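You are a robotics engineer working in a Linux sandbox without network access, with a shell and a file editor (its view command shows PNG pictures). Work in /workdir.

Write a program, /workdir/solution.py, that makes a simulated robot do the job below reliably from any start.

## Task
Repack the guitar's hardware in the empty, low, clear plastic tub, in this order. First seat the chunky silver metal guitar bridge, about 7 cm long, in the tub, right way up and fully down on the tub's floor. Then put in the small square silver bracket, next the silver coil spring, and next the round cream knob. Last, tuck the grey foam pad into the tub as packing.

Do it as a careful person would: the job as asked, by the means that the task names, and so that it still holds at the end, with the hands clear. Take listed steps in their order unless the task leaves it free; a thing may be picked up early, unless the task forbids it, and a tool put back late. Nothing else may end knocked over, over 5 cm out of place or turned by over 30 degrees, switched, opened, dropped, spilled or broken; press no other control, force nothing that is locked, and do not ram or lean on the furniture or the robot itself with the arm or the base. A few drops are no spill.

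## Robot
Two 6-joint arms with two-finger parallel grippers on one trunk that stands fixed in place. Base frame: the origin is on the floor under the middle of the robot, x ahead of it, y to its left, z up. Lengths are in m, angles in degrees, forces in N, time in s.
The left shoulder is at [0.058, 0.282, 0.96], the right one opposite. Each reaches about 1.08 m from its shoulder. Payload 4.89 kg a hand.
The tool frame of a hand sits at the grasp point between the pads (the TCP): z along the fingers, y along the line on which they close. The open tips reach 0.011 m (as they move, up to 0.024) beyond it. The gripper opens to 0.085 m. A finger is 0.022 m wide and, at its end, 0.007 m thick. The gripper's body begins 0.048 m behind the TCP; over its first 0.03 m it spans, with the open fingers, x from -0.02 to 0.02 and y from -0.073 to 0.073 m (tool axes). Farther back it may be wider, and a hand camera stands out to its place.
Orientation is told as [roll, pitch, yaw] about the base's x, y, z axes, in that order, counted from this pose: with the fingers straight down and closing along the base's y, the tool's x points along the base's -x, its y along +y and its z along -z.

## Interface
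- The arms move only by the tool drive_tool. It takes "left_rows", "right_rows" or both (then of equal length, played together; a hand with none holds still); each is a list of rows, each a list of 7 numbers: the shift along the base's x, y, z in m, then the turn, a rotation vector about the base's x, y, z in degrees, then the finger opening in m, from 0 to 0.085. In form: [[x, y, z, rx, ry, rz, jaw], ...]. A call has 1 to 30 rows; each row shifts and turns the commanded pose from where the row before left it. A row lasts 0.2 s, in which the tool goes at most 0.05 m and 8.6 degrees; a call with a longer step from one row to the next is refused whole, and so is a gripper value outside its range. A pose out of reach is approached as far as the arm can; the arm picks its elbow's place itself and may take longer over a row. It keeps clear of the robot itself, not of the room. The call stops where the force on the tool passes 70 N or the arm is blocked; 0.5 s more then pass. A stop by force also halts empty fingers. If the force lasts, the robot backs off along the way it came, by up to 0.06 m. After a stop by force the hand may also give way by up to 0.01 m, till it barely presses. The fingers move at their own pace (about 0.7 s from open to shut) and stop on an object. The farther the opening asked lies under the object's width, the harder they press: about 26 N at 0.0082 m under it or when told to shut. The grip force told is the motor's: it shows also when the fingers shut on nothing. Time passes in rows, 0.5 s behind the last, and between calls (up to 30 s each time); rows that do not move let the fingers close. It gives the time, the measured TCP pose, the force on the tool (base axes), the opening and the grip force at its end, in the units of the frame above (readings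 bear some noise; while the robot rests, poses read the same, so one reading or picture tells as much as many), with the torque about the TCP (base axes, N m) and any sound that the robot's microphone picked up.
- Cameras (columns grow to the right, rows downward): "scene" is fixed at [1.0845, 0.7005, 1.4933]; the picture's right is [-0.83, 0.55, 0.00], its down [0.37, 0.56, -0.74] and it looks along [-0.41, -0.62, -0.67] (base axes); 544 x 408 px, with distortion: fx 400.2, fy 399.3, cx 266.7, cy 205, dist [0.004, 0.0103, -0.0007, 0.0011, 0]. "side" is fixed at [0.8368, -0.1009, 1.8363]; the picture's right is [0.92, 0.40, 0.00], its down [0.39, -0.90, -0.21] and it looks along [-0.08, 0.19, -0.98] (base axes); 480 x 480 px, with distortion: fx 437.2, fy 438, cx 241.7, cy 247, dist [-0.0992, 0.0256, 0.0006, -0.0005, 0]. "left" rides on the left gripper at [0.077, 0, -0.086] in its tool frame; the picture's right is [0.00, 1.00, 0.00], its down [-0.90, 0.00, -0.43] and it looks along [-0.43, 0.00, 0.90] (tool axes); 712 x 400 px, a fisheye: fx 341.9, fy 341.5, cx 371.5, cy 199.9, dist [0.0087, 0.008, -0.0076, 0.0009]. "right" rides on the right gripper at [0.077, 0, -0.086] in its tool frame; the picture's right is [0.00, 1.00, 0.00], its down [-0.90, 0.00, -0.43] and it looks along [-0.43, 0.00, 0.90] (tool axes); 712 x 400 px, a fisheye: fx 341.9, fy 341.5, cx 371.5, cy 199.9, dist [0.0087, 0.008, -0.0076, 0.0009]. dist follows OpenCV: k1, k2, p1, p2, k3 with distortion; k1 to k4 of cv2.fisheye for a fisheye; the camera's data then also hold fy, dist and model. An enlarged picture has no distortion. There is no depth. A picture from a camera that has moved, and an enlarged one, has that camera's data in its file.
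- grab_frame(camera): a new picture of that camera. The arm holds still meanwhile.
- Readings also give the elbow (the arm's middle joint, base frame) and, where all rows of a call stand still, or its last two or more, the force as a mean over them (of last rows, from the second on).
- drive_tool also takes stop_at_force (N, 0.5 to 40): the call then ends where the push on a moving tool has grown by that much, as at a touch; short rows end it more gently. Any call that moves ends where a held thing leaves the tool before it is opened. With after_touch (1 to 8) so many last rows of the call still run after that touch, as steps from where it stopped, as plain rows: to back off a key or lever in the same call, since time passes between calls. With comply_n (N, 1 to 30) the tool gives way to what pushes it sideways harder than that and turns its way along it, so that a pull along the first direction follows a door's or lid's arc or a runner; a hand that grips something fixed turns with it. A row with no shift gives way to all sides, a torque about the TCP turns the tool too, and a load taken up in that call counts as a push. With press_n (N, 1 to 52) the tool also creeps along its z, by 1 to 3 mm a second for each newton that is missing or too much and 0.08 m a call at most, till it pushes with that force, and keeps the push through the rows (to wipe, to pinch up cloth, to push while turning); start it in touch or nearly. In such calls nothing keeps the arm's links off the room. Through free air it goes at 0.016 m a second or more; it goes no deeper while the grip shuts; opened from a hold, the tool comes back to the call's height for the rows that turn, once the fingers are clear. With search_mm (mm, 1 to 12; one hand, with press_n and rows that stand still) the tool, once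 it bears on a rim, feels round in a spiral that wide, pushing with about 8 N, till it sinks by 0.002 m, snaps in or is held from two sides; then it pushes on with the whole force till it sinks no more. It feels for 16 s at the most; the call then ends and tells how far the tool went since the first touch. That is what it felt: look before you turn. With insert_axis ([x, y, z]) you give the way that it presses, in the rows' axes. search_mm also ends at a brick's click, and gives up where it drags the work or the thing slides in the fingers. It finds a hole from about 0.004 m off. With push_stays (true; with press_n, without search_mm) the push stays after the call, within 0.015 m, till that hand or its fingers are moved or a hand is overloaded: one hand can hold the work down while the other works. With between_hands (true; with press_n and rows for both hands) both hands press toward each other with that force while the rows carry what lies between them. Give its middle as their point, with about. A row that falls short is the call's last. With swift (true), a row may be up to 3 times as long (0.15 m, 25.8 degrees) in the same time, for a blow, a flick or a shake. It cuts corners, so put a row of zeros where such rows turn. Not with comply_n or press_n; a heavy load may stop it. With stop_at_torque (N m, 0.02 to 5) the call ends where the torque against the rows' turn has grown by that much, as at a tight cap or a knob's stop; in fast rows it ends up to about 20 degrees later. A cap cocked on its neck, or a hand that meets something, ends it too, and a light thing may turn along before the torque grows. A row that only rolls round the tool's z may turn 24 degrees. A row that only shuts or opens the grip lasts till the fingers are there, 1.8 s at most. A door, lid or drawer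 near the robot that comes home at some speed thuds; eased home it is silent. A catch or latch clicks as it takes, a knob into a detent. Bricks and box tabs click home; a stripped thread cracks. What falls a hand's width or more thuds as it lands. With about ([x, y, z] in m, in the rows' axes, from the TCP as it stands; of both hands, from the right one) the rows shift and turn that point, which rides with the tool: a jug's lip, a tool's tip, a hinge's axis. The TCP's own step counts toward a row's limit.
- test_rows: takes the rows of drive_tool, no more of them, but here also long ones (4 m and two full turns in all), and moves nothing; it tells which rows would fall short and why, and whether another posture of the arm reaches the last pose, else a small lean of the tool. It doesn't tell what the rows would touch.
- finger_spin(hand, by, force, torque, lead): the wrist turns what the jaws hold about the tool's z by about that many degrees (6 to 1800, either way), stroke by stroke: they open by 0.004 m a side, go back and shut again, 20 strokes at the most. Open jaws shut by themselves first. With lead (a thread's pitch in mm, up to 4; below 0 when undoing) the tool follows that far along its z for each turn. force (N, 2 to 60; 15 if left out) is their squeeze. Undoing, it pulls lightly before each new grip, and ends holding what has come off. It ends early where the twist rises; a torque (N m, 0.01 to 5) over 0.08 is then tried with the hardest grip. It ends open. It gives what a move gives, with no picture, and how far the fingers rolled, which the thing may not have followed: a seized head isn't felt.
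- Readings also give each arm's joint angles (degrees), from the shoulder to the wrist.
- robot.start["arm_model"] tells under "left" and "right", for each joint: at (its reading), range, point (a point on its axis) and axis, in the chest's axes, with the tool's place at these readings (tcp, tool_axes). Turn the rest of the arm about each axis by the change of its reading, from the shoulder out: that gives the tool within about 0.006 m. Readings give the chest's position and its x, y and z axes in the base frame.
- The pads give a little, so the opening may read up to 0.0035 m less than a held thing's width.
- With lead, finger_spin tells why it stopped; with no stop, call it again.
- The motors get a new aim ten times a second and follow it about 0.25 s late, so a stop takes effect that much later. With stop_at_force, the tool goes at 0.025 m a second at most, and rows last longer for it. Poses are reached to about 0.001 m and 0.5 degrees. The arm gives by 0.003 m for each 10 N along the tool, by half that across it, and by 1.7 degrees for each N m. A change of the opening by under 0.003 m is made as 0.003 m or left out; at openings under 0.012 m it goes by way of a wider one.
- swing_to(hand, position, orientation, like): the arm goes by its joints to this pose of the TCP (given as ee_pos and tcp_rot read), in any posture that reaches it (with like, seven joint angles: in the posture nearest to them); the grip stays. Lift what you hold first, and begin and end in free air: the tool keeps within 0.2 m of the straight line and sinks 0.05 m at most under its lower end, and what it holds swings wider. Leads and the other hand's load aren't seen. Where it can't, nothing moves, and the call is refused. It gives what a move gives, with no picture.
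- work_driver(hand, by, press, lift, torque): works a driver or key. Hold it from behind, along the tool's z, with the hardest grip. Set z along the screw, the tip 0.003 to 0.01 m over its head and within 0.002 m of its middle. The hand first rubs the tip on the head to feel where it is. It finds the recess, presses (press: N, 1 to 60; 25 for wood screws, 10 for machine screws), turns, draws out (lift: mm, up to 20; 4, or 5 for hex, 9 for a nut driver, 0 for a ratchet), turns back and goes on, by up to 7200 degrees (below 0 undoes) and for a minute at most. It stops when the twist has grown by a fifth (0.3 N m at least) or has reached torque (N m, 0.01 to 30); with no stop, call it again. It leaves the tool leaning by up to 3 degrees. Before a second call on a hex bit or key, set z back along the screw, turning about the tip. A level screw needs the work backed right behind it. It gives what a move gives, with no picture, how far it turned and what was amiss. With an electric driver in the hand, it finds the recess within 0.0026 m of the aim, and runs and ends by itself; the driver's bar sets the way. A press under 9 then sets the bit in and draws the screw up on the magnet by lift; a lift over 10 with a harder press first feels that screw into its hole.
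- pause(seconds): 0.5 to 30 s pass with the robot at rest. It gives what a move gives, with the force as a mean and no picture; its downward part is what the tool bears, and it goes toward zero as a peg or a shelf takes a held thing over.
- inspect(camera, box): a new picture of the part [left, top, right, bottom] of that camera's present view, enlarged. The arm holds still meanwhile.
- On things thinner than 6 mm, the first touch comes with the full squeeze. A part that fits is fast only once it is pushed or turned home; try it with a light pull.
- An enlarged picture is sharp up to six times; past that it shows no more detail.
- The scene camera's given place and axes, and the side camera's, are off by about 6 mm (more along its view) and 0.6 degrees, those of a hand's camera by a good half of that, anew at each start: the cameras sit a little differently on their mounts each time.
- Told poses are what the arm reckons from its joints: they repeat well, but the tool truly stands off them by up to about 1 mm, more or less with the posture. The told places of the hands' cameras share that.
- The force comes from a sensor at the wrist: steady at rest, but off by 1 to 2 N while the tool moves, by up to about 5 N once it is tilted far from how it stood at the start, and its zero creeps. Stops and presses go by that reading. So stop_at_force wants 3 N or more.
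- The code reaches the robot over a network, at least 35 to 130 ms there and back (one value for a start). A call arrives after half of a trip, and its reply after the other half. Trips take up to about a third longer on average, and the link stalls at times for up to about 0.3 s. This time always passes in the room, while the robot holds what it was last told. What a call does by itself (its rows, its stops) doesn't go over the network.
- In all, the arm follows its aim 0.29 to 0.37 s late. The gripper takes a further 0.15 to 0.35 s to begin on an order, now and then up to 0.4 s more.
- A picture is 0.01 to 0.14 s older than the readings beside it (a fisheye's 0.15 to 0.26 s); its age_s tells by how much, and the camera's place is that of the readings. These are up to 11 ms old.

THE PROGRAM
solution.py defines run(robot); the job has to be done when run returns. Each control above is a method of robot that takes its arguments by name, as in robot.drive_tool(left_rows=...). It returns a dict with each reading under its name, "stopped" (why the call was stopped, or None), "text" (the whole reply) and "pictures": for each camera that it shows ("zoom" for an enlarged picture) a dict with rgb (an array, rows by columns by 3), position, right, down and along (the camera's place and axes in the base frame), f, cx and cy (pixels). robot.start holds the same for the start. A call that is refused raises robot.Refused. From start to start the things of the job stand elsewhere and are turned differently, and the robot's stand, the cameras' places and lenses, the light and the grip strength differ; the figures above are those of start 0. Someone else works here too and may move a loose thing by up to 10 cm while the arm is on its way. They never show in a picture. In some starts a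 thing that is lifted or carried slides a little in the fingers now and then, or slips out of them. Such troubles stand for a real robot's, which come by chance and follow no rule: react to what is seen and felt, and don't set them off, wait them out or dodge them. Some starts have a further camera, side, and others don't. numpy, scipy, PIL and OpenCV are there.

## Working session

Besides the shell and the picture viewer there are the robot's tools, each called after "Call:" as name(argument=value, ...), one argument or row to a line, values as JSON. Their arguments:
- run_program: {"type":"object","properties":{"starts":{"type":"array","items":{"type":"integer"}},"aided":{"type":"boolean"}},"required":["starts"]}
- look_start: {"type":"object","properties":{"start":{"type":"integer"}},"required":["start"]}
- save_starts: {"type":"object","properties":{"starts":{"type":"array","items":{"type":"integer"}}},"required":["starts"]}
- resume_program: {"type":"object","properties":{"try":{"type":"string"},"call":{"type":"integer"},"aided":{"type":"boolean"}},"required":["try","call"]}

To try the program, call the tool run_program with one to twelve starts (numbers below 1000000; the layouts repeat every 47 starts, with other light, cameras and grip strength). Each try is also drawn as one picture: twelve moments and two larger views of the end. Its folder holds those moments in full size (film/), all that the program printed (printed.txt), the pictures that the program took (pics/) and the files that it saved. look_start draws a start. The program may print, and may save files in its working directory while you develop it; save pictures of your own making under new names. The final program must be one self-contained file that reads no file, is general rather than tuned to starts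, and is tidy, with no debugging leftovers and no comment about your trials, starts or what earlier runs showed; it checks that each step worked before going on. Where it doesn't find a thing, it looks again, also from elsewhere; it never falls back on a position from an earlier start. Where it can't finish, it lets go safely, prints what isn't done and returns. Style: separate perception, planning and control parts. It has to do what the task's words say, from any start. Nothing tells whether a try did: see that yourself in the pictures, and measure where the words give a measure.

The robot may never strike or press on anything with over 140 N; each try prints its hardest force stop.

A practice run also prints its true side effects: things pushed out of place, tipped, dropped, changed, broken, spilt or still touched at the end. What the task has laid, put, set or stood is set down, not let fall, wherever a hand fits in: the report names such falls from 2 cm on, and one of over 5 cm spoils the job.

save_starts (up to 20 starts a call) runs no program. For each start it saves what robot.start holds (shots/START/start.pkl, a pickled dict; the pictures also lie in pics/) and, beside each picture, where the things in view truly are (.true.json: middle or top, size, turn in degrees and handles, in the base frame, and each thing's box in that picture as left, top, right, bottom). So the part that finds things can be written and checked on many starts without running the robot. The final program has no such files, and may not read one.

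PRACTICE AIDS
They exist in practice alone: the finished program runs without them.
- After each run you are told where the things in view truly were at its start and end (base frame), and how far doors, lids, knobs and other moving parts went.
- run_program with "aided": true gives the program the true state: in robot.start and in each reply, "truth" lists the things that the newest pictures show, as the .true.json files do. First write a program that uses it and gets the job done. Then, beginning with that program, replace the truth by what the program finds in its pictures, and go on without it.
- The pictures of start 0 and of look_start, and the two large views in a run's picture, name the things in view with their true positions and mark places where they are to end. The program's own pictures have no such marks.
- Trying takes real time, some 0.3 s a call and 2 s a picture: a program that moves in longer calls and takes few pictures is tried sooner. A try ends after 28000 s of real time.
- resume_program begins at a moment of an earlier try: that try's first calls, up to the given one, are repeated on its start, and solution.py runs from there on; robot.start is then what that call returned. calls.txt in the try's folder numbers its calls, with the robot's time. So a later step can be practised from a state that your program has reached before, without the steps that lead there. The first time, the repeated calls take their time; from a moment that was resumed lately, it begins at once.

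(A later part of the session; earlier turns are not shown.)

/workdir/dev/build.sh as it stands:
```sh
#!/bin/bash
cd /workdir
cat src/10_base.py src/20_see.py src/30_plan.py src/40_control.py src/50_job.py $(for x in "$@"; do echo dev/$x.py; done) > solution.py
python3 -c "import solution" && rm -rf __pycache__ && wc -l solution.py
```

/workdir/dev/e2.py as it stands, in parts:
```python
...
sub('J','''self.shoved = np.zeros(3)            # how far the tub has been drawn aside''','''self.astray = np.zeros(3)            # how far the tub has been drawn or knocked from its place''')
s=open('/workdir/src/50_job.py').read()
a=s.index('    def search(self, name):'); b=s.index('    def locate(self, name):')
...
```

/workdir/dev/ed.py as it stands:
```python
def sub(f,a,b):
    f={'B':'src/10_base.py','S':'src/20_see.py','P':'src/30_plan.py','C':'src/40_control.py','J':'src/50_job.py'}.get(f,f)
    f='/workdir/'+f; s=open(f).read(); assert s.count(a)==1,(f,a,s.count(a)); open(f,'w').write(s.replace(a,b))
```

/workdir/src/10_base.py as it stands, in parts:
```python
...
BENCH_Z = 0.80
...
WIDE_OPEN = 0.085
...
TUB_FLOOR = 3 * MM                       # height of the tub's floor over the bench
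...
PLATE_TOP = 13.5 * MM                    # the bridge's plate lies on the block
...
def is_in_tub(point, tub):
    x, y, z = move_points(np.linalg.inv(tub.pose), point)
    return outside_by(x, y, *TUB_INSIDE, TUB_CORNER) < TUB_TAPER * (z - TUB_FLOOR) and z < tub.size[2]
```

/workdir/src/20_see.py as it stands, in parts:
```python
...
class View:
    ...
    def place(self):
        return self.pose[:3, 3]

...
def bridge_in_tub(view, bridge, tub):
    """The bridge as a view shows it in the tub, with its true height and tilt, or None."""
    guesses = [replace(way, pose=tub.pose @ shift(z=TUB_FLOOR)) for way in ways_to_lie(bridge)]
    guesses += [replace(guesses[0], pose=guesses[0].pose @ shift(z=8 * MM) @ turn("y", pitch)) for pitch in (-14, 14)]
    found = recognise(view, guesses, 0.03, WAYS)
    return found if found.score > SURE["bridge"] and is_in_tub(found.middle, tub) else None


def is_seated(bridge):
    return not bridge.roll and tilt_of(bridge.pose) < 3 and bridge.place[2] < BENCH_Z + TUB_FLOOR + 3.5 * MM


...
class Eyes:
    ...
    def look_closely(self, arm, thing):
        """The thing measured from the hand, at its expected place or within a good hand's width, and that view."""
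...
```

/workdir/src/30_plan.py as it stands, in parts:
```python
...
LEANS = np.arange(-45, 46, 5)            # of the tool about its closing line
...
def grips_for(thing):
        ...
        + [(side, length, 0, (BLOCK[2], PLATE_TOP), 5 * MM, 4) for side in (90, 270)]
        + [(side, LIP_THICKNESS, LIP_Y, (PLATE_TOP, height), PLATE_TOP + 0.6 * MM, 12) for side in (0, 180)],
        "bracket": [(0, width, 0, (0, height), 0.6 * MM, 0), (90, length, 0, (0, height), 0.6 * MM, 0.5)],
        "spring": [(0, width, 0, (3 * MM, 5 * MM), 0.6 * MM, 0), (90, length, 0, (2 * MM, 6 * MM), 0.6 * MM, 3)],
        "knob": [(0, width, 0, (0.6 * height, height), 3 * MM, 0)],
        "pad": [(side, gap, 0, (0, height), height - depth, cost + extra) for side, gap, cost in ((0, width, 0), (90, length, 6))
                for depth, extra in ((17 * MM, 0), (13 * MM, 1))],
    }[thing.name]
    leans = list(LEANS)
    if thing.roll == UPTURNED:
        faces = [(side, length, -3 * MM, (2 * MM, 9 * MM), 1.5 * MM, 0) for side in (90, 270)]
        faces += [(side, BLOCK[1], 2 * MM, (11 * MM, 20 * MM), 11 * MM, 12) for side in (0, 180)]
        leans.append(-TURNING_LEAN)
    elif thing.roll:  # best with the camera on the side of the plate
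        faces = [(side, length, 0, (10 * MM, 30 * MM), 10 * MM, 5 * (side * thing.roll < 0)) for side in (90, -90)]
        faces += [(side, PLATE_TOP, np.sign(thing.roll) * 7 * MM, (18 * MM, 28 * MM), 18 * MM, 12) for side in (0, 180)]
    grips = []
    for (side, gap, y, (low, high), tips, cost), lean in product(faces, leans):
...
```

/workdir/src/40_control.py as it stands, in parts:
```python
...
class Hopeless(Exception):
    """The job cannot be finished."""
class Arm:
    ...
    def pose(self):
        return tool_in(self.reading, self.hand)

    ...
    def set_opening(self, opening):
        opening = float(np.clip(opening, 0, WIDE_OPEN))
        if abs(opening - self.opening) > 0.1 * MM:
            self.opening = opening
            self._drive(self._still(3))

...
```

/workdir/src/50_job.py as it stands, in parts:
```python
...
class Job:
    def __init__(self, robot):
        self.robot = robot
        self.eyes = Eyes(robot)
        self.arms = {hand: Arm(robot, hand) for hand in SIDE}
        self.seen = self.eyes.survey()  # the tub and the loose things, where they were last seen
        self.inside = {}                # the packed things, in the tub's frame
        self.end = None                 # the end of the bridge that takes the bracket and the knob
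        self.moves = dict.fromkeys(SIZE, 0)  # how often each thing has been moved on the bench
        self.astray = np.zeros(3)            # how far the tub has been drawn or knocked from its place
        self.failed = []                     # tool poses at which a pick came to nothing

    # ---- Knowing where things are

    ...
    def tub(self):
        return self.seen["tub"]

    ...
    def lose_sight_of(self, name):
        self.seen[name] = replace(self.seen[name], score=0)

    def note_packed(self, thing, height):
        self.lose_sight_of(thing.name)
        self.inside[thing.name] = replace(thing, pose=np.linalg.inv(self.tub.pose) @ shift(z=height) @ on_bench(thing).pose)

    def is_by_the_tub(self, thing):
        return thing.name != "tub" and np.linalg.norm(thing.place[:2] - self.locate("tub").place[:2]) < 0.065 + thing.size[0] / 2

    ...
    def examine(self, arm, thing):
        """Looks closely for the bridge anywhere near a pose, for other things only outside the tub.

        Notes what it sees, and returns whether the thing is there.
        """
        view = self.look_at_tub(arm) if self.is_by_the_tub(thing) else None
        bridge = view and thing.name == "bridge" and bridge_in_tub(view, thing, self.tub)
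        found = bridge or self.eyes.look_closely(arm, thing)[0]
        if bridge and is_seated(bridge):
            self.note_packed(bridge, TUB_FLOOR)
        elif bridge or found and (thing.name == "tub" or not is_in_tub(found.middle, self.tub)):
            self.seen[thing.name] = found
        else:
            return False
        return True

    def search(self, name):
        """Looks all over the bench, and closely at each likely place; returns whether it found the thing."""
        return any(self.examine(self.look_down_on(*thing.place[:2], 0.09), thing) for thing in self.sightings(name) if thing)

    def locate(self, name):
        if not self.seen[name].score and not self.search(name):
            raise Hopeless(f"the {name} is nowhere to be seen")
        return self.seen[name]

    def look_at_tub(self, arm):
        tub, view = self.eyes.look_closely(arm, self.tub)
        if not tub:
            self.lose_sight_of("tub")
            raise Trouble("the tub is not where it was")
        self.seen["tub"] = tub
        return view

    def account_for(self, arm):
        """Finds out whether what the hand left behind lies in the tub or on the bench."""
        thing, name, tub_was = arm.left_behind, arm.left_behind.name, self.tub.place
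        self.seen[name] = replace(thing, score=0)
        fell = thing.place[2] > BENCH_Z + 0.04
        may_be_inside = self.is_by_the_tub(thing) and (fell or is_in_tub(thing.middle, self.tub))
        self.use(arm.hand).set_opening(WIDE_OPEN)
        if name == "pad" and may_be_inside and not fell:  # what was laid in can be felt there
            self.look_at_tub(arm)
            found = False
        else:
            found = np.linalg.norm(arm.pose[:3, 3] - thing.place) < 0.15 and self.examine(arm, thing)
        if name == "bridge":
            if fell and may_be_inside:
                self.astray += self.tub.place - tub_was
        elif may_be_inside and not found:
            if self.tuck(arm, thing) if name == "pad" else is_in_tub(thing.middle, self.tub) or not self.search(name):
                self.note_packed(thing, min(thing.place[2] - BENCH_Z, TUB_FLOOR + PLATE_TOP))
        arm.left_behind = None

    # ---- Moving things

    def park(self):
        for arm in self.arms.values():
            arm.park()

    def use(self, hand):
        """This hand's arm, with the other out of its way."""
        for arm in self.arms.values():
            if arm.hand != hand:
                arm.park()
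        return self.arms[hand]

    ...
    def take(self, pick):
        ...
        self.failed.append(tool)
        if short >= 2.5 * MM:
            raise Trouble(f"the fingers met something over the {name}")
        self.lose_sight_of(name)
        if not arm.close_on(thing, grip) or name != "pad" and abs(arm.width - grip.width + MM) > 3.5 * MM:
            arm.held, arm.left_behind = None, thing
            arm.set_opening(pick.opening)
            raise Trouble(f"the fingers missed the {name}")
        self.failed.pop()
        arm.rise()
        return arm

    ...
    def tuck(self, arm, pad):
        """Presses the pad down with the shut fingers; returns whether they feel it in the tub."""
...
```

```bash
cd /workdir/dev; python3 - <<'E'
from ed import sub
sub('P','''    leans = list(LEANS)
''','''    # Leaning just a little, the pads meet the thin bracket with a sharp wedge, which rides up over it.
    leans = [lean for lean in LEANS if thing.name != "bracket" or not 0 < abs(lean) < 10]
''')
sub('S','''def is_seated(bridge):''','''def is_seen_through(tub, view, thing):
    """Whether the line of sight to a thing runs through the part of the tub where things lie."""
    sight = view.place - thing.middle
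    return any(is_in_tub(thing.middle + sight / sight[2] * height, tub) for height in (0.01, 0.02, 0.03))


def is_seated(bridge):''')
sub('J','''        self.failed = []                     # tool poses at which a pick came to nothing
''','''        self.failed = []                     # tool poses at which a pick came to nothing
        self.lost_over_tub = {}              # things that left the hand there and have not been taken since
''')
sub('J','''    def note_packed(self, thing, height):
        self.lose_sight_of(thing.name)
''','''    def note_packed(self, thing):
        height = min(thing.place[2] - BENCH_Z, TUB_FLOOR + (0 if thing.name == "bridge" else PLATE_TOP))
        self.lose_sight_of(thing.name)
''')
sub('J','''        view = self.look_at_tub(arm) if self.is_by_the_tub(thing) else None
        bridge = view and thing.name == "bridge" and bridge_in_tub(view, thing, self.tub)
        found = bridge or self.eyes.look_closely(arm, thing)[0]
        if bridge and is_seated(bridge):
            self.note_packed(bridge, TUB_FLOOR)
        elif bridge or found and (thing.name == "tub" or not is_in_tub(found.middle, self.tub)):
            self.seen[thing.name] = found
        else:
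            return False
        return True
''','''        view = self.look_at_tub(arm) if self.is_by_the_tub(thing) else None
        if view and thing.name == "bridge" and (bridge := bridge_in_tub(view, thing, self.tub)):
            self.seen["bridge"] = bridge
            if is_seated(bridge):
                self.note_packed(bridge)
            return True
        found, view = self.eyes.look_closely(arm, thing)
        if not found or thing.name != "tub" and is_in_tub(found.middle, self.tub):
            return False
        # A spring up in the tub looks just like one on the bench behind it, unless a second view agrees.
        agreed = thing.score and np.linalg.norm(found.place - thing.place) < 0.015
        if thing.name == "spring" and is_seen_through(self.tub, view, found) and not agreed:
            return False
        self.seen[thing.name] = found
        return True
''')
sub('J','''        if not self.seen[name].score and not self.search(name):
            raise Hopeless(f"the {name} is nowhere to be seen")
        return self.seen[name]
''','''        """The thing as last seen. What was lost over the tub and is nowhere round it has fallen in."""
        if not self.seen[name].score and not self.search(name):
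            if name not in self.lost_over_tub:
                raise Hopeless(f"the {name} is nowhere to be seen")
            self.note_packed(self.lost_over_tub[name])
        return self.seen[name]
''')
s=open('/workdir/src/50_job.py').read()
a=s.index('    def account_for'); b=s.index('    # ---- Moving things')
sub('J',s[a:b],'''    def account_for(self, arm):
        """Finds out whether what the hand left behind lies in the tub or on the bench."""
        name, tub_was = arm.left_behind.name, self.tub.place
        thing = self.seen[name] = replace(arm.left_behind, score=0)
        fell_at_tub = thing.place[2] > BENCH_Z + 0.04 and self.is_by_the_tub(thing)
        laid_in = not fell_at_tub and is_in_tub(thing.middle, self.tub)
        self.use(arm.hand).set_opening(WIDE_OPEN)
        if name == "pad" and laid_in:  # the fingers will feel it there
            self.look_at_tub(arm)
        elif np.linalg.norm(arm.pose[:3, 3] - thing.place) < 0.15:
            self.examine(arm, thing)
        found = self.seen[name].score
        if name == "bridge":
            self.astray += (self.tub.place - tub_was) * fell_at_tub
        elif name == "pad":
            if (laid_in or fell_at_tub) and not found and self.tuck(arm, thing):
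                self.note_packed(thing)
        elif laid_in and not found and is_in_tub(thing.middle, self.tub):
            self.note_packed(thing)
        elif laid_in or fell_at_tub:
            self.lost_over_tub[name] = thing
        arm.left_behind = None

''')
sub('J','''        self.failed.pop()
''','''        self.failed.pop()
        self.lost_over_tub.pop(name, None)
''')
E
sed -n '/^pack(knob)/,/^pack(pad)/p' ../runs/019_start125/trace.txt | grep -E "examine|close_on|missed" | head -4| cut -c1-150;  sed -n '/^pack(knob)/,/^pack(pad)/p' ../runs/019_start126/trace.txt | grep -E "examine|close_on|missed" | head -4 | cut -c1-150; cd ..; dev/build.sh spy
```

```text
  close_on -> False
knob: the fingers missed the knob
examine(right, knob[794.3 209.1 800. ] y30 t0.0 s0.96 [err [ 11.3 -62.9   0.1] yaw 45.0 @90])
  close_on -> True
  close_on -> False
knob: the fingers missed the knob
examine(left, knob[891.4 136.6 800. ] y-15 t0.0 s0.96 [err [73.4  3.6  0.1] yaw -17.0 @74])
  close_on -> True
1618 solution.py
```

```bash
cd /workdir; ls; cat dev/build.sh; wc -l src/*.py; cat src/10_base.py src/20_see.py
```

```text
dev
pics
runs
shots
solution.py
src
start0
view
#!/bin/bash
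cd /workdir
cat src/10_base.py src/20_see.py src/30_plan.py src/40_control.py src/50_job.py $(for x in "$@"; do echo dev/$x.py; done) > solution.py
python3 -c "import solution" && rm -rf __pycache__ && wc -l solution.py
  191 src/10_base.py
  498 src/20_see.py
  367 src/30_plan.py
  158 src/40_control.py
  344 src/50_job.py
 1558 total
"""Repack the guitar's hardware in the clear tub: bridge, bracket, spring, knob, foam pad.

Parts: shapes and geometry, perception, planning, control, and the job that ties them together.
Lengths are in metres and angles in degrees. A pose is a 4 x 4 matrix; most helpers also take stacks.
"""
from contextlib import suppress
from dataclasses import dataclass, replace
from functools import cached_property
from itertools import product

import cv2
import numpy as np
from scipy import ndimage
from scipy.spatial.transform import Rotation

# ======================================================================================
# Shapes and geometry
# ======================================================================================

MM = 0.001
BENCH_Z = 0.80
SIDE = {"left": 1, "right": -1}
FINGERS_DOWN = np.diag([-1.0, 1.0, -1.0, 1.0])
WIDE_OPEN = 0.085
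ORDER = ("bridge", "bracket", "spring", "knob", "pad")

# A thing's frame lies in the middle of its underside, x along its length, z up.
SIZE = {
    "tub": (107 * MM, 94 * MM, 48 * MM),
    "bridge": (72 * MM, 34 * MM, 21.5 * MM),
    "bracket": (24 * MM, 21 * MM, 3.7 * MM),
    "spring": (40 * MM, 8 * MM, 8 * MM),
    "knob": (24 * MM, 24 * MM, 12.3 * MM),
    "pad": (59.5 * MM, 39 * MM, 28 * MM),
}
TUB_FLOOR = 3 * MM                       # height of the tub's floor over the bench
TUB_INSIDE = (79.4 * MM, 65.4 * MM)      # at the floor
TUB_CORNER = 14 * MM                     # radius of the floor's corners
TUB_TAPER = 0.186                        # outward lean of the walls
BLOCK = (66 * MM, 26 * MM, 11 * MM)      # the block on which the bridge stands
PLATE_TOP = 13.5 * MM                    # the bridge's plate lies on the block
LIP_Y, LIP_THICKNESS = 16 * MM, 2 * MM   # the lip stands on the plate's +y edge
UPTURNED, ON_ITS_SIDE = 166, 69          # the rolls at which a toppled bridge comes to rest


@dataclass
class Thing:
    name: str
    pose: np.ndarray
    size: tuple
    score: float = 1.0     # how well it was seen; zero while its place is unknown
    roll: int = 0          # of a toppled bridge, about its length; its pose is level all the same

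    @property
    def place(self):
        return self.pose[:3, 3]

    @property
    def middle(self):
        return move_points(self.pose, [0, 0, self.size[2] / 2])


def shift(x=0.0, y=0.0, z=0.0):
    x, y, z = np.broadcast_arrays(x, y, z)
    pose = np.tile(np.eye(4), x.shape + (1, 1))
    pose[..., :3, 3] = np.stack([x, y, z], -1)
    return pose


def turn(axis, degrees):
    angle = np.radians(degrees)
    i, j = {"x": (1, 2), "y": (2, 0), "z": (0, 1)}[axis]
    pose = np.tile(np.eye(4), np.shape(angle) + (1, 1))
    pose[..., i, i] = pose[..., j, j] = np.cos(angle)
    pose[..., j, i], pose[..., i, j] = np.sin(angle), -np.sin(angle)
    return pose


def nudge(offset, rotation):
    """The pose that shifts by an offset and turns by a rotation vector."""
    pose = shift(*offset)
    pose[:3, :3] = Rotation.from_rotvec(rotation, degrees=True).as_matrix()
    return pose


def step_between(a, b):
    """Shift and rotation vector, in base axes, that lead from pose a to pose b."""
    return b[:3, 3] - a[:3, 3], Rotation.from_matrix(b[:3, :3] @ a[:3, :3].T).as_rotvec(degrees=True)


def is_near(a, b, distance, degrees):
    offset, rotation = step_between(a, b)
    return np.linalg.norm(offset) < distance and np.linalg.norm(rotation) < degrees


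def move_points(pose, points):
    points = np.asarray(points, float)
    if points.ndim == 1:
        return pose[..., :3, :3] @ points + pose[..., :3, 3]
    return points @ np.swapaxes(pose[..., :3, :3], -1, -2) + pose[..., None, :3, 3]


def yaw_of(pose):
    return np.degrees(np.arctan2(pose[..., 1, 0], pose[..., 0, 0]))


def tilt_of(pose):
    return np.degrees(np.arccos(np.clip(pose[..., 2, 2], -1, 1)))


def outside_by(x, y, length, width, radius=0.0):
    """Signed distance from a rounded rectangle that lies round the origin."""
    dx, dy = np.abs(x) - length / 2 + radius, np.abs(y) - width / 2 + radius
    return np.hypot(np.maximum(dx, 0), np.maximum(dy, 0)) + np.minimum(np.maximum(dx, dy), 0) - radius


def polyline(corners, spacing):
    """Points along the straight pieces between the corners."""
    corners = np.asarray(corners, float)
    pieces = [np.linspace(a, b, int(np.linalg.norm(b - a) / spacing) + 1, endpoint=False)
              for a, b in zip(corners, corners[1:])]
    return np.vstack(pieces + [corners[-1:]])


def rounded_rectangle(length, width, radius, z, spacing):
    """Points on a level rounded rectangle, anticlockwise, the first repeated at the end."""
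    corners = []
    for quarter, (sx, sy) in enumerate(((1, 1), (-1, 1), (-1, -1), (1, -1))):
        angles = (quarter + np.linspace(0, 1, int(1.6 * radius / spacing) + 2)) * np.pi / 2
        corners += [(sx * (length / 2 - radius) + radius * np.cos(a),
                     sy * (width / 2 - radius) + radius * np.sin(a), z) for a in angles]
    points = polyline(corners + corners[:1], spacing)
    return points[np.r_[True, np.linalg.norm(np.diff(points, axis=0), axis=1) > 1e-7]]


def tool_in(reading, hand):
    """The tool's pose as a reading of the robot tells it."""
    pose = shift(*reading[hand + "_ee_pos"])
    pose[:3, :3] = Rotation.from_euler("xyz", reading[hand + "_tcp_rot"], degrees=True).as_matrix()
    return pose @ FINGERS_DOWN


def tip_reach(opening):
    """How far the finger tips stand beyond the TCP: they swing on links as they close."""
    return np.sqrt(0.0575 ** 2 - (opening / 2 - 0.0057) ** 2) - 0.033


def gripper_points(opening):
    """Points on the gripper's edges, in the tool frame: whatever it meets, one of them meets too."""
    half, tip = opening / 2 / MM, tip_reach(opening) / MM
    pad = [(11, 0, 37), (11, 0, 0), (11, 7.5, 0), (11, 7.5, 37)]
    back = [(7.5, 12, 6), (7.5, 14.3, 10), (7.5, 14.5, 37), (9, 23, 42), (13, 31, 46), (13, 35, 52)]
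    lines = [pad, back, [(13.5, 0, 42), (13.5, 12, 42)]]
    lines += [[(0, y, s), (x, y, s)] for x, y, s in (pad[1], pad[2], back[0], back[1], back[4])]
    finger = np.vstack([polyline([(x, half + y, tip - s) for x, y, s in line], 4) for line in lines])
    links = np.vstack([polyline([(13, half + 35, tip - 52), (13, 70, -72)], 6),
                       polyline([(19, half + 6, tip - 60), (20, 25, -48), (20, 0, -48)], 8)])
    quarter = np.vstack([finger, links])
    boxes = [(x, y, z) for y in (-16, 0, 16) for x, z in ((65, -93), (86, -83), (100, -108), (-55, -82))]
    return np.vstack([quarter * [sx, sy, 1] for sx in (1, -1) for sy in (1, -1)] + [boxes]) * MM


def bridge_points():
    length, width, height = SIZE["bridge"]
    rings = [(*BLOCK[:2], 0, 0), (length, width, 0, BLOCK[2]), (length, width, 0, PLATE_TOP)]
    lip = polyline([(-length / 2, LIP_Y, height), (length / 2, LIP_Y, height)], 5 * MM)
    return np.vstack([rounded_rectangle(*ring, 5 * MM) for ring in rings] + [lip])


def rolled(roll):
    """The bridge's pose when it is rolled about its length and touches the ground under the origin."""
    pose = turn("x", roll) @ shift(z=-SIZE["bridge"][2] / 2)
    return shift(z=-move_points(pose, bridge_points())[:, 2].min()) @ pose


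def underside_points(thing):
    """Points on the edges with which a thing would meet what lies below it, in its own frame."""
    length, width, height = thing.size
    if thing.name == "bridge":
        return move_points(rolled(thing.roll), bridge_points())
    rings = {
        "spring": [(length, 0.1 * MM, 0, 0), (length, width, 0, height / 2)],
        "pad": [(length - 3 * MM, width - 3 * MM, 3 * MM, 0), (length / 2, width / 2, 0, 0)],  # its edges give way
        "knob": [(0.76 * length, 0.76 * width, 0.38 * width, 0), (length, width, width / 2, 0.75 * height)],
    }.get(thing.name, [(length, width, 0, 0), (length / 2, width / 2, 0, 0)])
    return np.vstack([rounded_rectangle(*ring, 5 * MM) for ring in rings])


def is_in_tub(point, tub):
    x, y, z = move_points(np.linalg.inv(tub.pose), point)
    return outside_by(x, y, *TUB_INSIDE, TUB_CORNER) < TUB_TAPER * (z - TUB_FLOOR) and z < tub.size[2]


# ======================================================================================
# Perception
# ======================================================================================

FAINT = 0.04   # a change of log brightness per pixel below which an edge hardly counts


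def unit(vectors):
    return vectors / np.maximum(np.linalg.norm(vectors, axis=-1, keepdims=True), 1e-12)


def sample(image, pixels):
    """The image's values at pixels given as rows by columns by 2; zero outside it."""
    return cv2.remap(image, np.clip(pixels, -9, 9999).astype(np.float32), None, cv2.INTER_LINEAR)


class View:
    """A picture with its camera, whose x points to the right, y down and z along its view."""

    def __init__(self, rgb, pose, lens, clear=None):
        self.rgb, self.pose, self.lens = rgb.astype(np.float32), pose, lens
        self.clear = np.ones(rgb.shape[:2], np.float32) if clear is None else clear

    @classmethod
    def of(cls, picture, mount=np.eye(4)):
        pose = shift(*picture["position"])
        pose[:3, :3] = Rotation.from_matrix(np.array([picture["right"], picture["down"], picture["along"]]).T).as_matrix()
        return cls(picture["rgb"], pose @ mount, picture)

    @property
    def place(self):
        return self.pose[:3, 3]

    def project(self, points):
        x, y, z = np.moveaxis((points - self.place) @ self.pose[:3, :3], -1, 0)
        x, y = x / np.maximum(z, 1e-3), y / np.maximum(z, 1e-3)
        r2, k = np.maximum(x * x + y * y, 1e-12), self.lens.get("dist")
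        if self.lens.get("model") == "fisheye":
            angle = np.arctan(np.sqrt(r2))
            gain = angle * np.polyval([*k[::-1], 1], angle ** 2) / np.sqrt(r2)
            x, y = x * gain, y * gain
        elif k is not None:
            gain = np.polyval([k[4], k[1], k[0], 1], np.minimum(r2, 1.5))
            x, y = x * gain + 2 * k[2] * x * y + k[3] * (r2 + 2 * x * x), y * gain + 2 * k[3] * x * y + k[2] * (r2 + 2 * y * y)
        return np.stack([self.lens["f"] * x + self.lens["cx"], self.lens.get("fy", self.lens["f"]) * y + self.lens["cy"]], -1)

    def pixel_size(self, point):
        """The length that one pixel covers at a point."""
        return (point - self.place) @ self.pose[:3, 2] / self.lens["f"] if "model" not in self.lens \
            else np.linalg.norm(point - self.place) / self.lens["f"]

    def shows(self, points):
        return sample(self.clear, self.project(points)[None])[0] > 0.99

    def hide(self, points):
        """Leaves out what lies behind the hull of the points."""
        hull = cv2.convexHull(np.rint(np.clip(self.project(points), -5000, 5000)).astype(np.int32))
        cv2.fillConvexPoly(self.clear, hull, 0)

    def redrawn(self, middle, half, cell, axes):
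        """The surroundings of a point as the camera would see them if it were turned to these axes."""
        nx, ny = np.broadcast_to(np.ceil(np.divide(half, cell)).astype(int), 2)
        grid = np.stack(np.meshgrid(np.arange(-nx, nx + 1), np.arange(-ny, ny + 1)), -1)
        pixels = self.project(middle + cell * grid @ axes[:3, :2].T)
        smooth = cv2.GaussianBlur(self.rgb, None, max(0.35 * cell / self.pixel_size(middle), 0.1))
        x, y, z = (middle - self.place) @ axes[:3, :3] / cell
        return View(sample(smooth, pixels), shift(*self.place) @ axes, {"f": z, "cx": nx - x, "cy": ny - y}, sample(self.clear, pixels))

    def from_above(self, middle, half, cell):
        return self.redrawn(middle, half, cell, turn("x", 180))

    def facing(self, middle, half, cell):
        x, y, z = middle - self.place
        return self.redrawn(middle, half, cell, turn("z", np.degrees(np.arctan2(y, x))) @ turn("y", np.degrees(np.arctan2(np.hypot(x, y), z))))

    @cached_property
    def slopes(self):
        """The gradient of the log brightness."""
        shade = cv2.GaussianBlur(np.log(self.rgb.mean(-1) + 10), None, 0.7)
        slopes = np.dstack([cv2.Sobel(shade, cv2.CV_32F, *order, scale=1 / 8) for order in ((1, 0), (0, 1))])
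        return slopes * (cv2.erode(self.clear, np.ones((5, 5))) > 0.99)[..., None]

    @cached_property
    def edges(self):
        """The gradient, at about unit length wherever there is a clear edge."""
        return self.slopes / np.sqrt(np.sum(self.slopes ** 2, -1, keepdims=True) + FAINT ** 2)


class Outline:
    """The edges by which a shape is known: lines, each with its bright side on its left as one looks at it.

    A line with a radius stands for the right-hand side of a round rod along it.
    """

    def __init__(self, *lines):
        lines = [line if isinstance(line, tuple) else (line, 0.0) for line in lines]
        self.points = np.vstack([(line[1:] + line[:-1]) / 2 for line, _ in lines])
        self.tangents = np.vstack([unit(np.diff(line, axis=0)) for line, _ in lines])
        self.radii = np.concatenate([np.full(len(line) - 1, radius) for line, radius in lines])

    def trace(self, view, pose):
        """Where the edges lie in a view, and the directions toward their bright sides."""
        points, tangents = move_points(pose, self.points), self.tangents @ np.swapaxes(pose[..., :3, :3], -1, -2)
        points = points - self.radii[:, None] * unit(np.cross(view.place - points, tangents))
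        pixels = view.project(points)
        along = unit(view.project(points + 0.1 * MM * tangents) - pixels)
        return pixels, along[..., ::-1] * [1, -1]

    def best_of(self, view, poses):
        """The one of the poses at which the outline best follows the picture's edges."""
        pixels, normals = self.trace(view, poses)
        return poses[np.sum(sample(view.edges, pixels) * normals, (1, 2)).argmax()]

    def probe(self, view, pose, reach):
        """For each point: how far off, in pixels, the best edge within reach lies, and how clear it is."""
        pixels, normals = self.trace(view, pose)
        steps = np.arange(-np.ceil(reach) - 1, np.ceil(reach) + 1.1, 0.5)
        found = sample(view.slopes, pixels[:, None] + steps[:, None] * normals[:, None])
        slope = np.sum(found * normals[:, None], -1)
        clarity = np.maximum(slope, 0) ** 3 / (np.sum(found ** 2, -1) + FAINT ** 2) ** 1.5
        before, here, after = slope[:, :-2], slope[:, 1:-1], slope[:, 2:]
        merit = ((here > before) & (here >= after)) * clarity[:, 1:-1] * np.exp(-0.5 * (steps[1:-1] / reach) ** 2)
        rows, best = np.arange(len(pixels)), merit.argmax(1)
        between = (after - before)[rows, best] / np.maximum(2 * (2 * here - before - after)[rows, best], 1e-6)
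< truncated lines 337-439 >
...ng.roll)
    if name == "bracket":
        return Outline(rounded_rectangle(length, width, 2.7 * MM, height, MM), circle(0, 0, height, 3.5 * MM, 0.7 * MM)[::-1])
    if name == "knob":
        return Outline(circle(0, 0, height, 12.1 * MM, 1.2 * MM), circle(0, 0, height, 8.7 * MM, 1.2 * MM)[::-1],
                       circle(0, 0, height - MM, 4.35 * MM, 1.2 * MM), circle(0, 0, height - MM, 2.7 * MM, 1.2 * MM)[::-1])
    if name == "spring":
        axis = polyline([(-length / 2, 0, height / 2), (length / 2, 0, height / 2)], 1.2 * MM)
        end = polyline([(length / 2, -2 * MM, height / 2), (length / 2, 2 * MM, height / 2)], 0.8 * MM)
        return Outline((axis, 3.3 * MM), (axis[::-1], 3.3 * MM), (end, MM), (end * [-1, -1, 1], MM))
    return Outline(rounded_rectangle(length, width, 1.7 * MM, height, 1.5 * MM))


# For each thing: the size of a pixel at which it is best measured, the turn after which it looks the same,
# and the score from which a fit is believed.
DETAIL = {"tub": 0.6 * MM, "bridge": 0.5 * MM, "bracket": 0.4 * MM, "spring": 1.0 * MM, "knob": 0.4 * MM, "pad": 0.9 * MM}
SYMMETRY = {"tub": 180, "bridge": 360, "bracket": 180, "spring": 180, "knob": 0, "pad": 180}
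SURE = {"tub": 0.5, "bridge": 0.6, "bracket": 0.7, "spring": 0.55, "knob": 0.6, "pad": 0.6}


def spot(view, thing, half, count):
    """Rough places, best first, where a view may show the thing, within a rectangle round its present pose."""
    outline = outline_of(thing)
    top = thing.place + [0, 0, np.median(outline.points[:, 2])]
    cell = max(2 * DETAIL[thing.name], 0.75 * view.pixel_size(top))
    above = view.from_above(top, np.add(half, 0.6 * thing.size[0]), cell)
    steps = max(int(np.radians(SYMMETRY[thing.name]) * thing.size[0] / (4 * cell)), 1)
    yaws = np.linspace(-0.5, 0.5, steps, endpoint=False) * SYMMETRY[thing.name]
    return [replace(thing, pose=pose, score=score) for pose, score in outline.search(above, thing.pose, yaws, count)]


def shows_coils(view, spring):
    """Whether the brightness along a spring's back rises and falls at the pitch of its coils."""
    x, y = np.meshgrid(np.linspace(-16, 16, 160), (-1.5, 0, 1.5))
    pixels = view.project(move_points(spring.pose, np.stack([x, y, 0 * x + 6], -1) * MM))
    shade = np.log(sample(view.rgb, pixels).mean(-1) + 10)
    waves = np.abs(np.fft.rfft((shade - shade.mean(1, keepdims=True)) * np.hanning(160))).mean(0) / 40
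    return waves[18:25].max() > 0.02


def is_blue_grey(view, pad):
    """Whether the top is a little brighter and just a shade bluer than the bench round it, as the foam is."""
    top = move_points(pad.pose, circle(0, 0, pad.size[2], 8 * MM, MM))
    ring = move_points(pad.pose, circle(0, 0, 0, 0.7 * pad.size[0] + 12 * MM, 5 * MM))
    colours = [np.log(sample(view.rgb, view.project(points)[None])[0][view.shows(points)] + 10) for points in (top, ring)]
    if not all(map(len, colours)):
        return False
    red, green, blue = np.subtract(*(np.median(colour, 0) for colour in colours))
    return green < 0.85 and -0.01 < blue - red < 0.18 and abs(green - (red + blue) / 2) < 0.05


def measure(view, thing, free=SLIDING):
    """The thing moved to where its outline fits the view, with the fit's score."""
    outline, pixel = outline_of(thing), view.pixel_size(thing.middle)
    cell = max(DETAIL[thing.name], 0.75 * pixel)
    free = free if SYMMETRY[thing.name] else free[free[:, 5] == 0]
    close = view.facing(thing.middle, 0.75 * thing.size[0] + 8 * MM, cell)
    pose = outline.fit(close, thing.pose, free)
    hops = np.array(list(product(range(-6, 7), repeat=2))) * 1.3 * cell
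    pose = outline.fit(close, outline.best_of(close, pose @ shift(*hops.T)), free, reaches=(2.5, 2, 1.5))
    thing = replace(thing, pose=pose, score=outline.score(close, pose))
    if thing.name == "spring" and pixel < 0.3 * MM and not shows_coils(view, thing) \
            or thing.name == "pad" and not is_blue_grey(view, thing):
        thing.score /= 2
    elif abs(thing.roll) == ON_ITS_SIDE:  # plain outlines, which other things half fit too
        thing.score *= 0.85
    return thing


def recognise(view, guesses, half, free=SLIDING):
    """The best fit within a distance of any of the guesses."""
    return max((measure(view, hit, free) for guess in guesses for hit in spot(view, guess, half, 3)), key=lambda fit: fit.score)


WORK_MIDDLE, WORK_HALF = np.array([0.88, 0.0, BENCH_Z]), np.array([0.26, 0.62])


class BareBench:
    """Where a view shows the bench's top with nothing on it."""

    CELL = 2.5 * MM

    def __init__(self, view):
        self.above = view.from_above(WORK_MIDDLE, WORK_HALF + 0.05, self.CELL)
        shade = cv2.GaussianBlur(np.log(self.above.rgb + 10), None, 1.2)
        tint = shade - shade.mean(-1, keepdims=True)
        core = self._disc(WORK_MIDDLE, (0.08, 0.35)) & (self.above.clear > 0.99)
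        plain = np.linalg.norm(tint - np.median(tint[core], 0), axis=-1) < 0.07 if core.any() else core
        plain &= (np.linalg.norm(self.above.slopes, axis=-1) < 0.045) & (self.above.clear > 0.99)
        patches, _ = ndimage.label(ndimage.binary_opening(plain, iterations=2))
        self.mask = (patches > 0) & (patches == np.bincount(patches[core & (patches > 0)], minlength=1).argmax())
        if self.mask.any():  # whatever looks like bench beyond its front edge is not
            self.mask[:, :int(np.median(self.mask.argmax(1)[self.mask.any(1)]))] = False

    def _disc(self, middle, half):
        rows, columns = np.indices(self.above.clear.shape)
        (column, row), (rx, ry) = self.above.project(middle), np.broadcast_to(half, 2) / self.CELL
        return np.hypot((columns - column) / rx, (rows - row) / ry) < 1

    def share_round(self, thing, radius):
        """How much of the bench is bare within a radius of a thing's place."""
        disc = self._disc(np.append(thing.place[:2], BENCH_Z), radius)
        return self.mask[disc].sum() / max(disc.sum(), 1)

    def clear_away(self, thing):
        self.mask |= self._disc(np.append(thing.place[:2], BENCH_Z), 0.6 * thing.size[0] + thing.size[2] / 2 + 10 * MM)

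    def room_at(self, x, y):
        """The distance from each point to the nearest that is not bare."""
        room = (ndimage.distance_transform_edt(self.mask) * self.CELL).astype(np.float32)
        return sample(room, self.above.project(np.stack([x, y, 0 * x + BENCH_Z], -1))[None])[0]


def hide_gripper(view, tool, opening):
    points = gripper_points(opening)
    _, y, z = points.T
    knuckle = tip_reach(opening) - 38 * MM
    for side, (low, high) in product((1, -1), ((knuckle, 1), (-0.075, knuckle + 4 * MM))):
        view.hide(move_points(tool, points[(side * y >= 0) & (z > low) & (z < high)]))


def hide_thing(view, thing):
    view.hide(move_points(thing.pose, np.array(list(product((-0.55, 0.55), (-0.55, 0.55), (0, 1)))) * thing.size))


def unseen(name):
    return Thing(name, shift(*WORK_MIDDLE), SIZE[name], score=0)


def on_bench(thing):
    """The thing lying level on the bench under its present place."""
    return replace(thing, pose=shift(*thing.place[:2], BENCH_Z) @ turn("z", yaw_of(thing.pose)))


def ways_to_lie(thing):
    """The thing on the bench; the bridge also toppled, the pad also on its other faces."""
    length, width, height = SIZE[thing.name]
    others = {"bridge": [{"roll": roll} for roll in (UPTURNED, ON_ITS_SIDE, -ON_ITS_SIDE)],
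              "pad": [{"size": (length, height, width)}, {"size": (width, height, length)}]}
    usual = Thing(thing.name, on_bench(thing).pose, SIZE[thing.name])
    return [usual] + [replace(usual, **way) for way in others.get(thing.name, [])]


def bridge_in_tub(view, bridge, tub):
    """The bridge as a view shows it in the tub, with its true height and tilt, or None."""
    guesses = [replace(way, pose=tub.pose @ shift(z=TUB_FLOOR)) for way in ways_to_lie(bridge)]
    guesses += [replace(guesses[0], pose=guesses[0].pose @ shift(z=8 * MM) @ turn("y", pitch)) for pitch in (-14, 14)]
    found = recognise(view, guesses, 0.03, WAYS)
    return found if found.score > SURE["bridge"] and is_in_tub(found.middle, tub) else None


def is_seen_through(tub, view, thing):
    """Whether the line of sight to a thing runs through the part of the tub where things lie."""
    sight = view.place - thing.middle
    return any(is_in_tub(thing.middle + sight / sight[2] * height, tub) for height in (0.01, 0.02, 0.03))


def is_seated(bridge):
    return not bridge.roll and tilt_of(bridge.pose) < 3 and bridge.place[2] < BENCH_Z + TUB_FLOOR + 3.5 * MM


def offset_in(views, things):
    """By how much the views, on the whole, show the things beside their known places."""
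    offsets = [hit.place - thing.place for view in views for thing in things if view.shows(thing.middle[None])[0]
               for hit in spot(view, thing, 0.045, 1) if hit.score > SURE[thing.name] + 0.05]
    return np.median(offsets, 0) if offsets else np.zeros(3)


class Eyes:
    """All looking. Fixed cameras find things; a hand's camera measures them."""

    def __init__(self, robot):
        self.robot, start = robot, robot.start
        self.pictures = dict(start["pictures"])
        self.fixed = [camera for camera in ("side", "scene") if camera in self.pictures]
        self.mounts = {camera: np.eye(4) for camera in self.fixed}
        self.in_tool = {}
        self.free = None   # the part of the bench that was bare at first, or held only the job's things
        self.misses = []   # things that a close look did not find where they were thought to be
        for hand in SIDE:
            tool = tool_in(start, hand)
            self.mounts[hand] = calibrate_mount(self.pictures[hand], tool, start[hand + "_grip_width"])
            self.in_tool[hand] = np.linalg.inv(tool) @ View.of(self.pictures[hand]).pose

    def _view(self, camera, picture, arm=None):
        view = View.of(picture, self.mounts[camera])
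        if arm:
            hide_gripper(view, arm.pose, arm.width)
        return view

    def whole(self, camera, arm=None):
        self.pictures[camera] = self.robot.grab_frame(camera=camera)["pictures"][camera]
        return self._view(camera, self.pictures[camera], arm)

    def enlarged(self, camera, middle, radius, arm=None):
        """A view of the surroundings of a point, or None if they are out of the camera's sight."""
        view = self._view(camera, self.pictures[camera])
        if arm:
            view.pose = arm.pose @ self.in_tool[camera] @ self.mounts[camera]
        pixel, reach = view.project(middle), radius / view.pixel_size(middle)
        box = np.clip([pixel - reach, pixel + reach], 0, np.subtract(view.clear.shape[::-1], 1)).astype(int)
        if (box[1] - box[0]).min() < max(0.7 * reach, 12):
            return None
        return self._view(camera, self.robot.inspect(camera=camera, box=box.ravel().tolist())["pictures"]["zoom"], arm)

    def _credit(self, thing):
        """A fit's score, less at places that something else takes up."""
        taken = self.free and thing.name != "tub" and self.free.share_round(thing, 12 * MM) < 0.4
        return thing.score * (0.8 if taken else 1)

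    def _promise(self, thing):
        """How worthwhile a closer look is: less where the thing has been sought in vain."""
        missed = any(miss.name == thing.name and np.linalg.norm(miss.place - thing.place) < 0.02 for miss in self.misses)
        return self._credit(thing) * (0.8 if missed else 1)

    def _search(self, camera, view, sought, known, arm=None):
        """Tries the likeliest places in a whole view, each in an enlarged picture."""
        name, bare = sought.name, BareBench(view)
        guesses = ways_to_lie(replace(sought, pose=shift(*WORK_MIDDLE) @ turn("z", yaw_of(sought.pose))))
        hits = [hit for guess in guesses for hit in spot(view, guess, WORK_HALF, 8)
                if all(np.linalg.norm(hit.place - other.place) > 0.3 * other.size[1] + 5 * MM for other in known)]
        alone = [min(0.5 + 3 * bare.share_round(hit, hit.size[0] / 2 + 15 * MM), 1) for hit in hits]
        for hit, apart in sorted(zip(hits, alone), key=lambda pair: -self._promise(pair[0]) * pair[1])[:3]:
            if hit.score * apart < 0.65 * SURE[name] or name == "spring" and apart < 0.8:
                continue
            zoom = self.enlarged(camera, hit.middle, hit.size[0] / 2 + 0.04, arm)
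            thing = zoom and recognise(zoom, ways_to_lie(hit), 0.015)
            if thing and self._credit(thing) > SURE[name]:
                return thing
        return None

    def survey(self):
        """The things that the first fixed camera shows; the hands' cameras then set all fixed ones right."""
        views = {camera: self._view(camera, picture) for camera, picture in self.pictures.items()}
        things = []
        for name in ("tub", "bridge", "knob", "bracket", "pad", "spring"):
            things += filter(None, [self._search(self.fixed[0], views[self.fixed[0]], unseen(name), things)])
        offset = offset_in([views[hand] for hand in SIDE], things)
        things = [replace(thing, pose=shift(*offset) @ thing.pose) for thing in things]
        for camera in self.fixed:
            self.mounts[camera] = shift(*-offset_in([views[camera]], things) @ views[camera].pose[:3, :3])
        self.free = BareBench(self._view(self.fixed[0], self.pictures[self.fixed[0]]))
        for thing in things:
            self.free.clear_away(thing)
        return {name: unseen(name) for name in SIZE} | {thing.name: thing for thing in things}

    def scan(self, camera, sought, known, arm=None):
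        """Looks for a thing all over the bench with one camera."""
        return self._search(camera, self.whole(camera, arm), sought, known, arm)

    def bare_bench(self):
        return BareBench(self.whole(self.fixed[0]))

    def look_closely(self, arm, thing):
        """The thing measured from the hand, at its expected place or within a good hand's width, and that view."""
        guesses, free = ways_to_lie(thing), LEVEL if thing.name == "tub" else SLIDING
        for widely in (False, True):
            if widely:
                wide = self.whole(arm.hand, arm)
                guesses = [max((hit for guess in guesses for hit in spot(wide, guess, 0.13, 4)), key=self._promise)]
            view = self.enlarged(arm.hand, guesses[0].middle, thing.size[0] / 2 + 0.03, arm)
            if view and arm.held:
                hide_thing(view, arm.in_hand)
            found = view and recognise(view, guesses, 0.025, free)
            # The clear rim vanishes against anything bright, so less of it will do where the tub is expected.
            faint = found and widely and thing.name == "tub" and np.linalg.norm((found.place - thing.place)[:2]) < 0.02
            if found and self._credit(found) > SURE[thing.name] * (0.7 if faint else 1):
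                return on_bench(found), view
        self.misses.append(thing)
        return None, None
```

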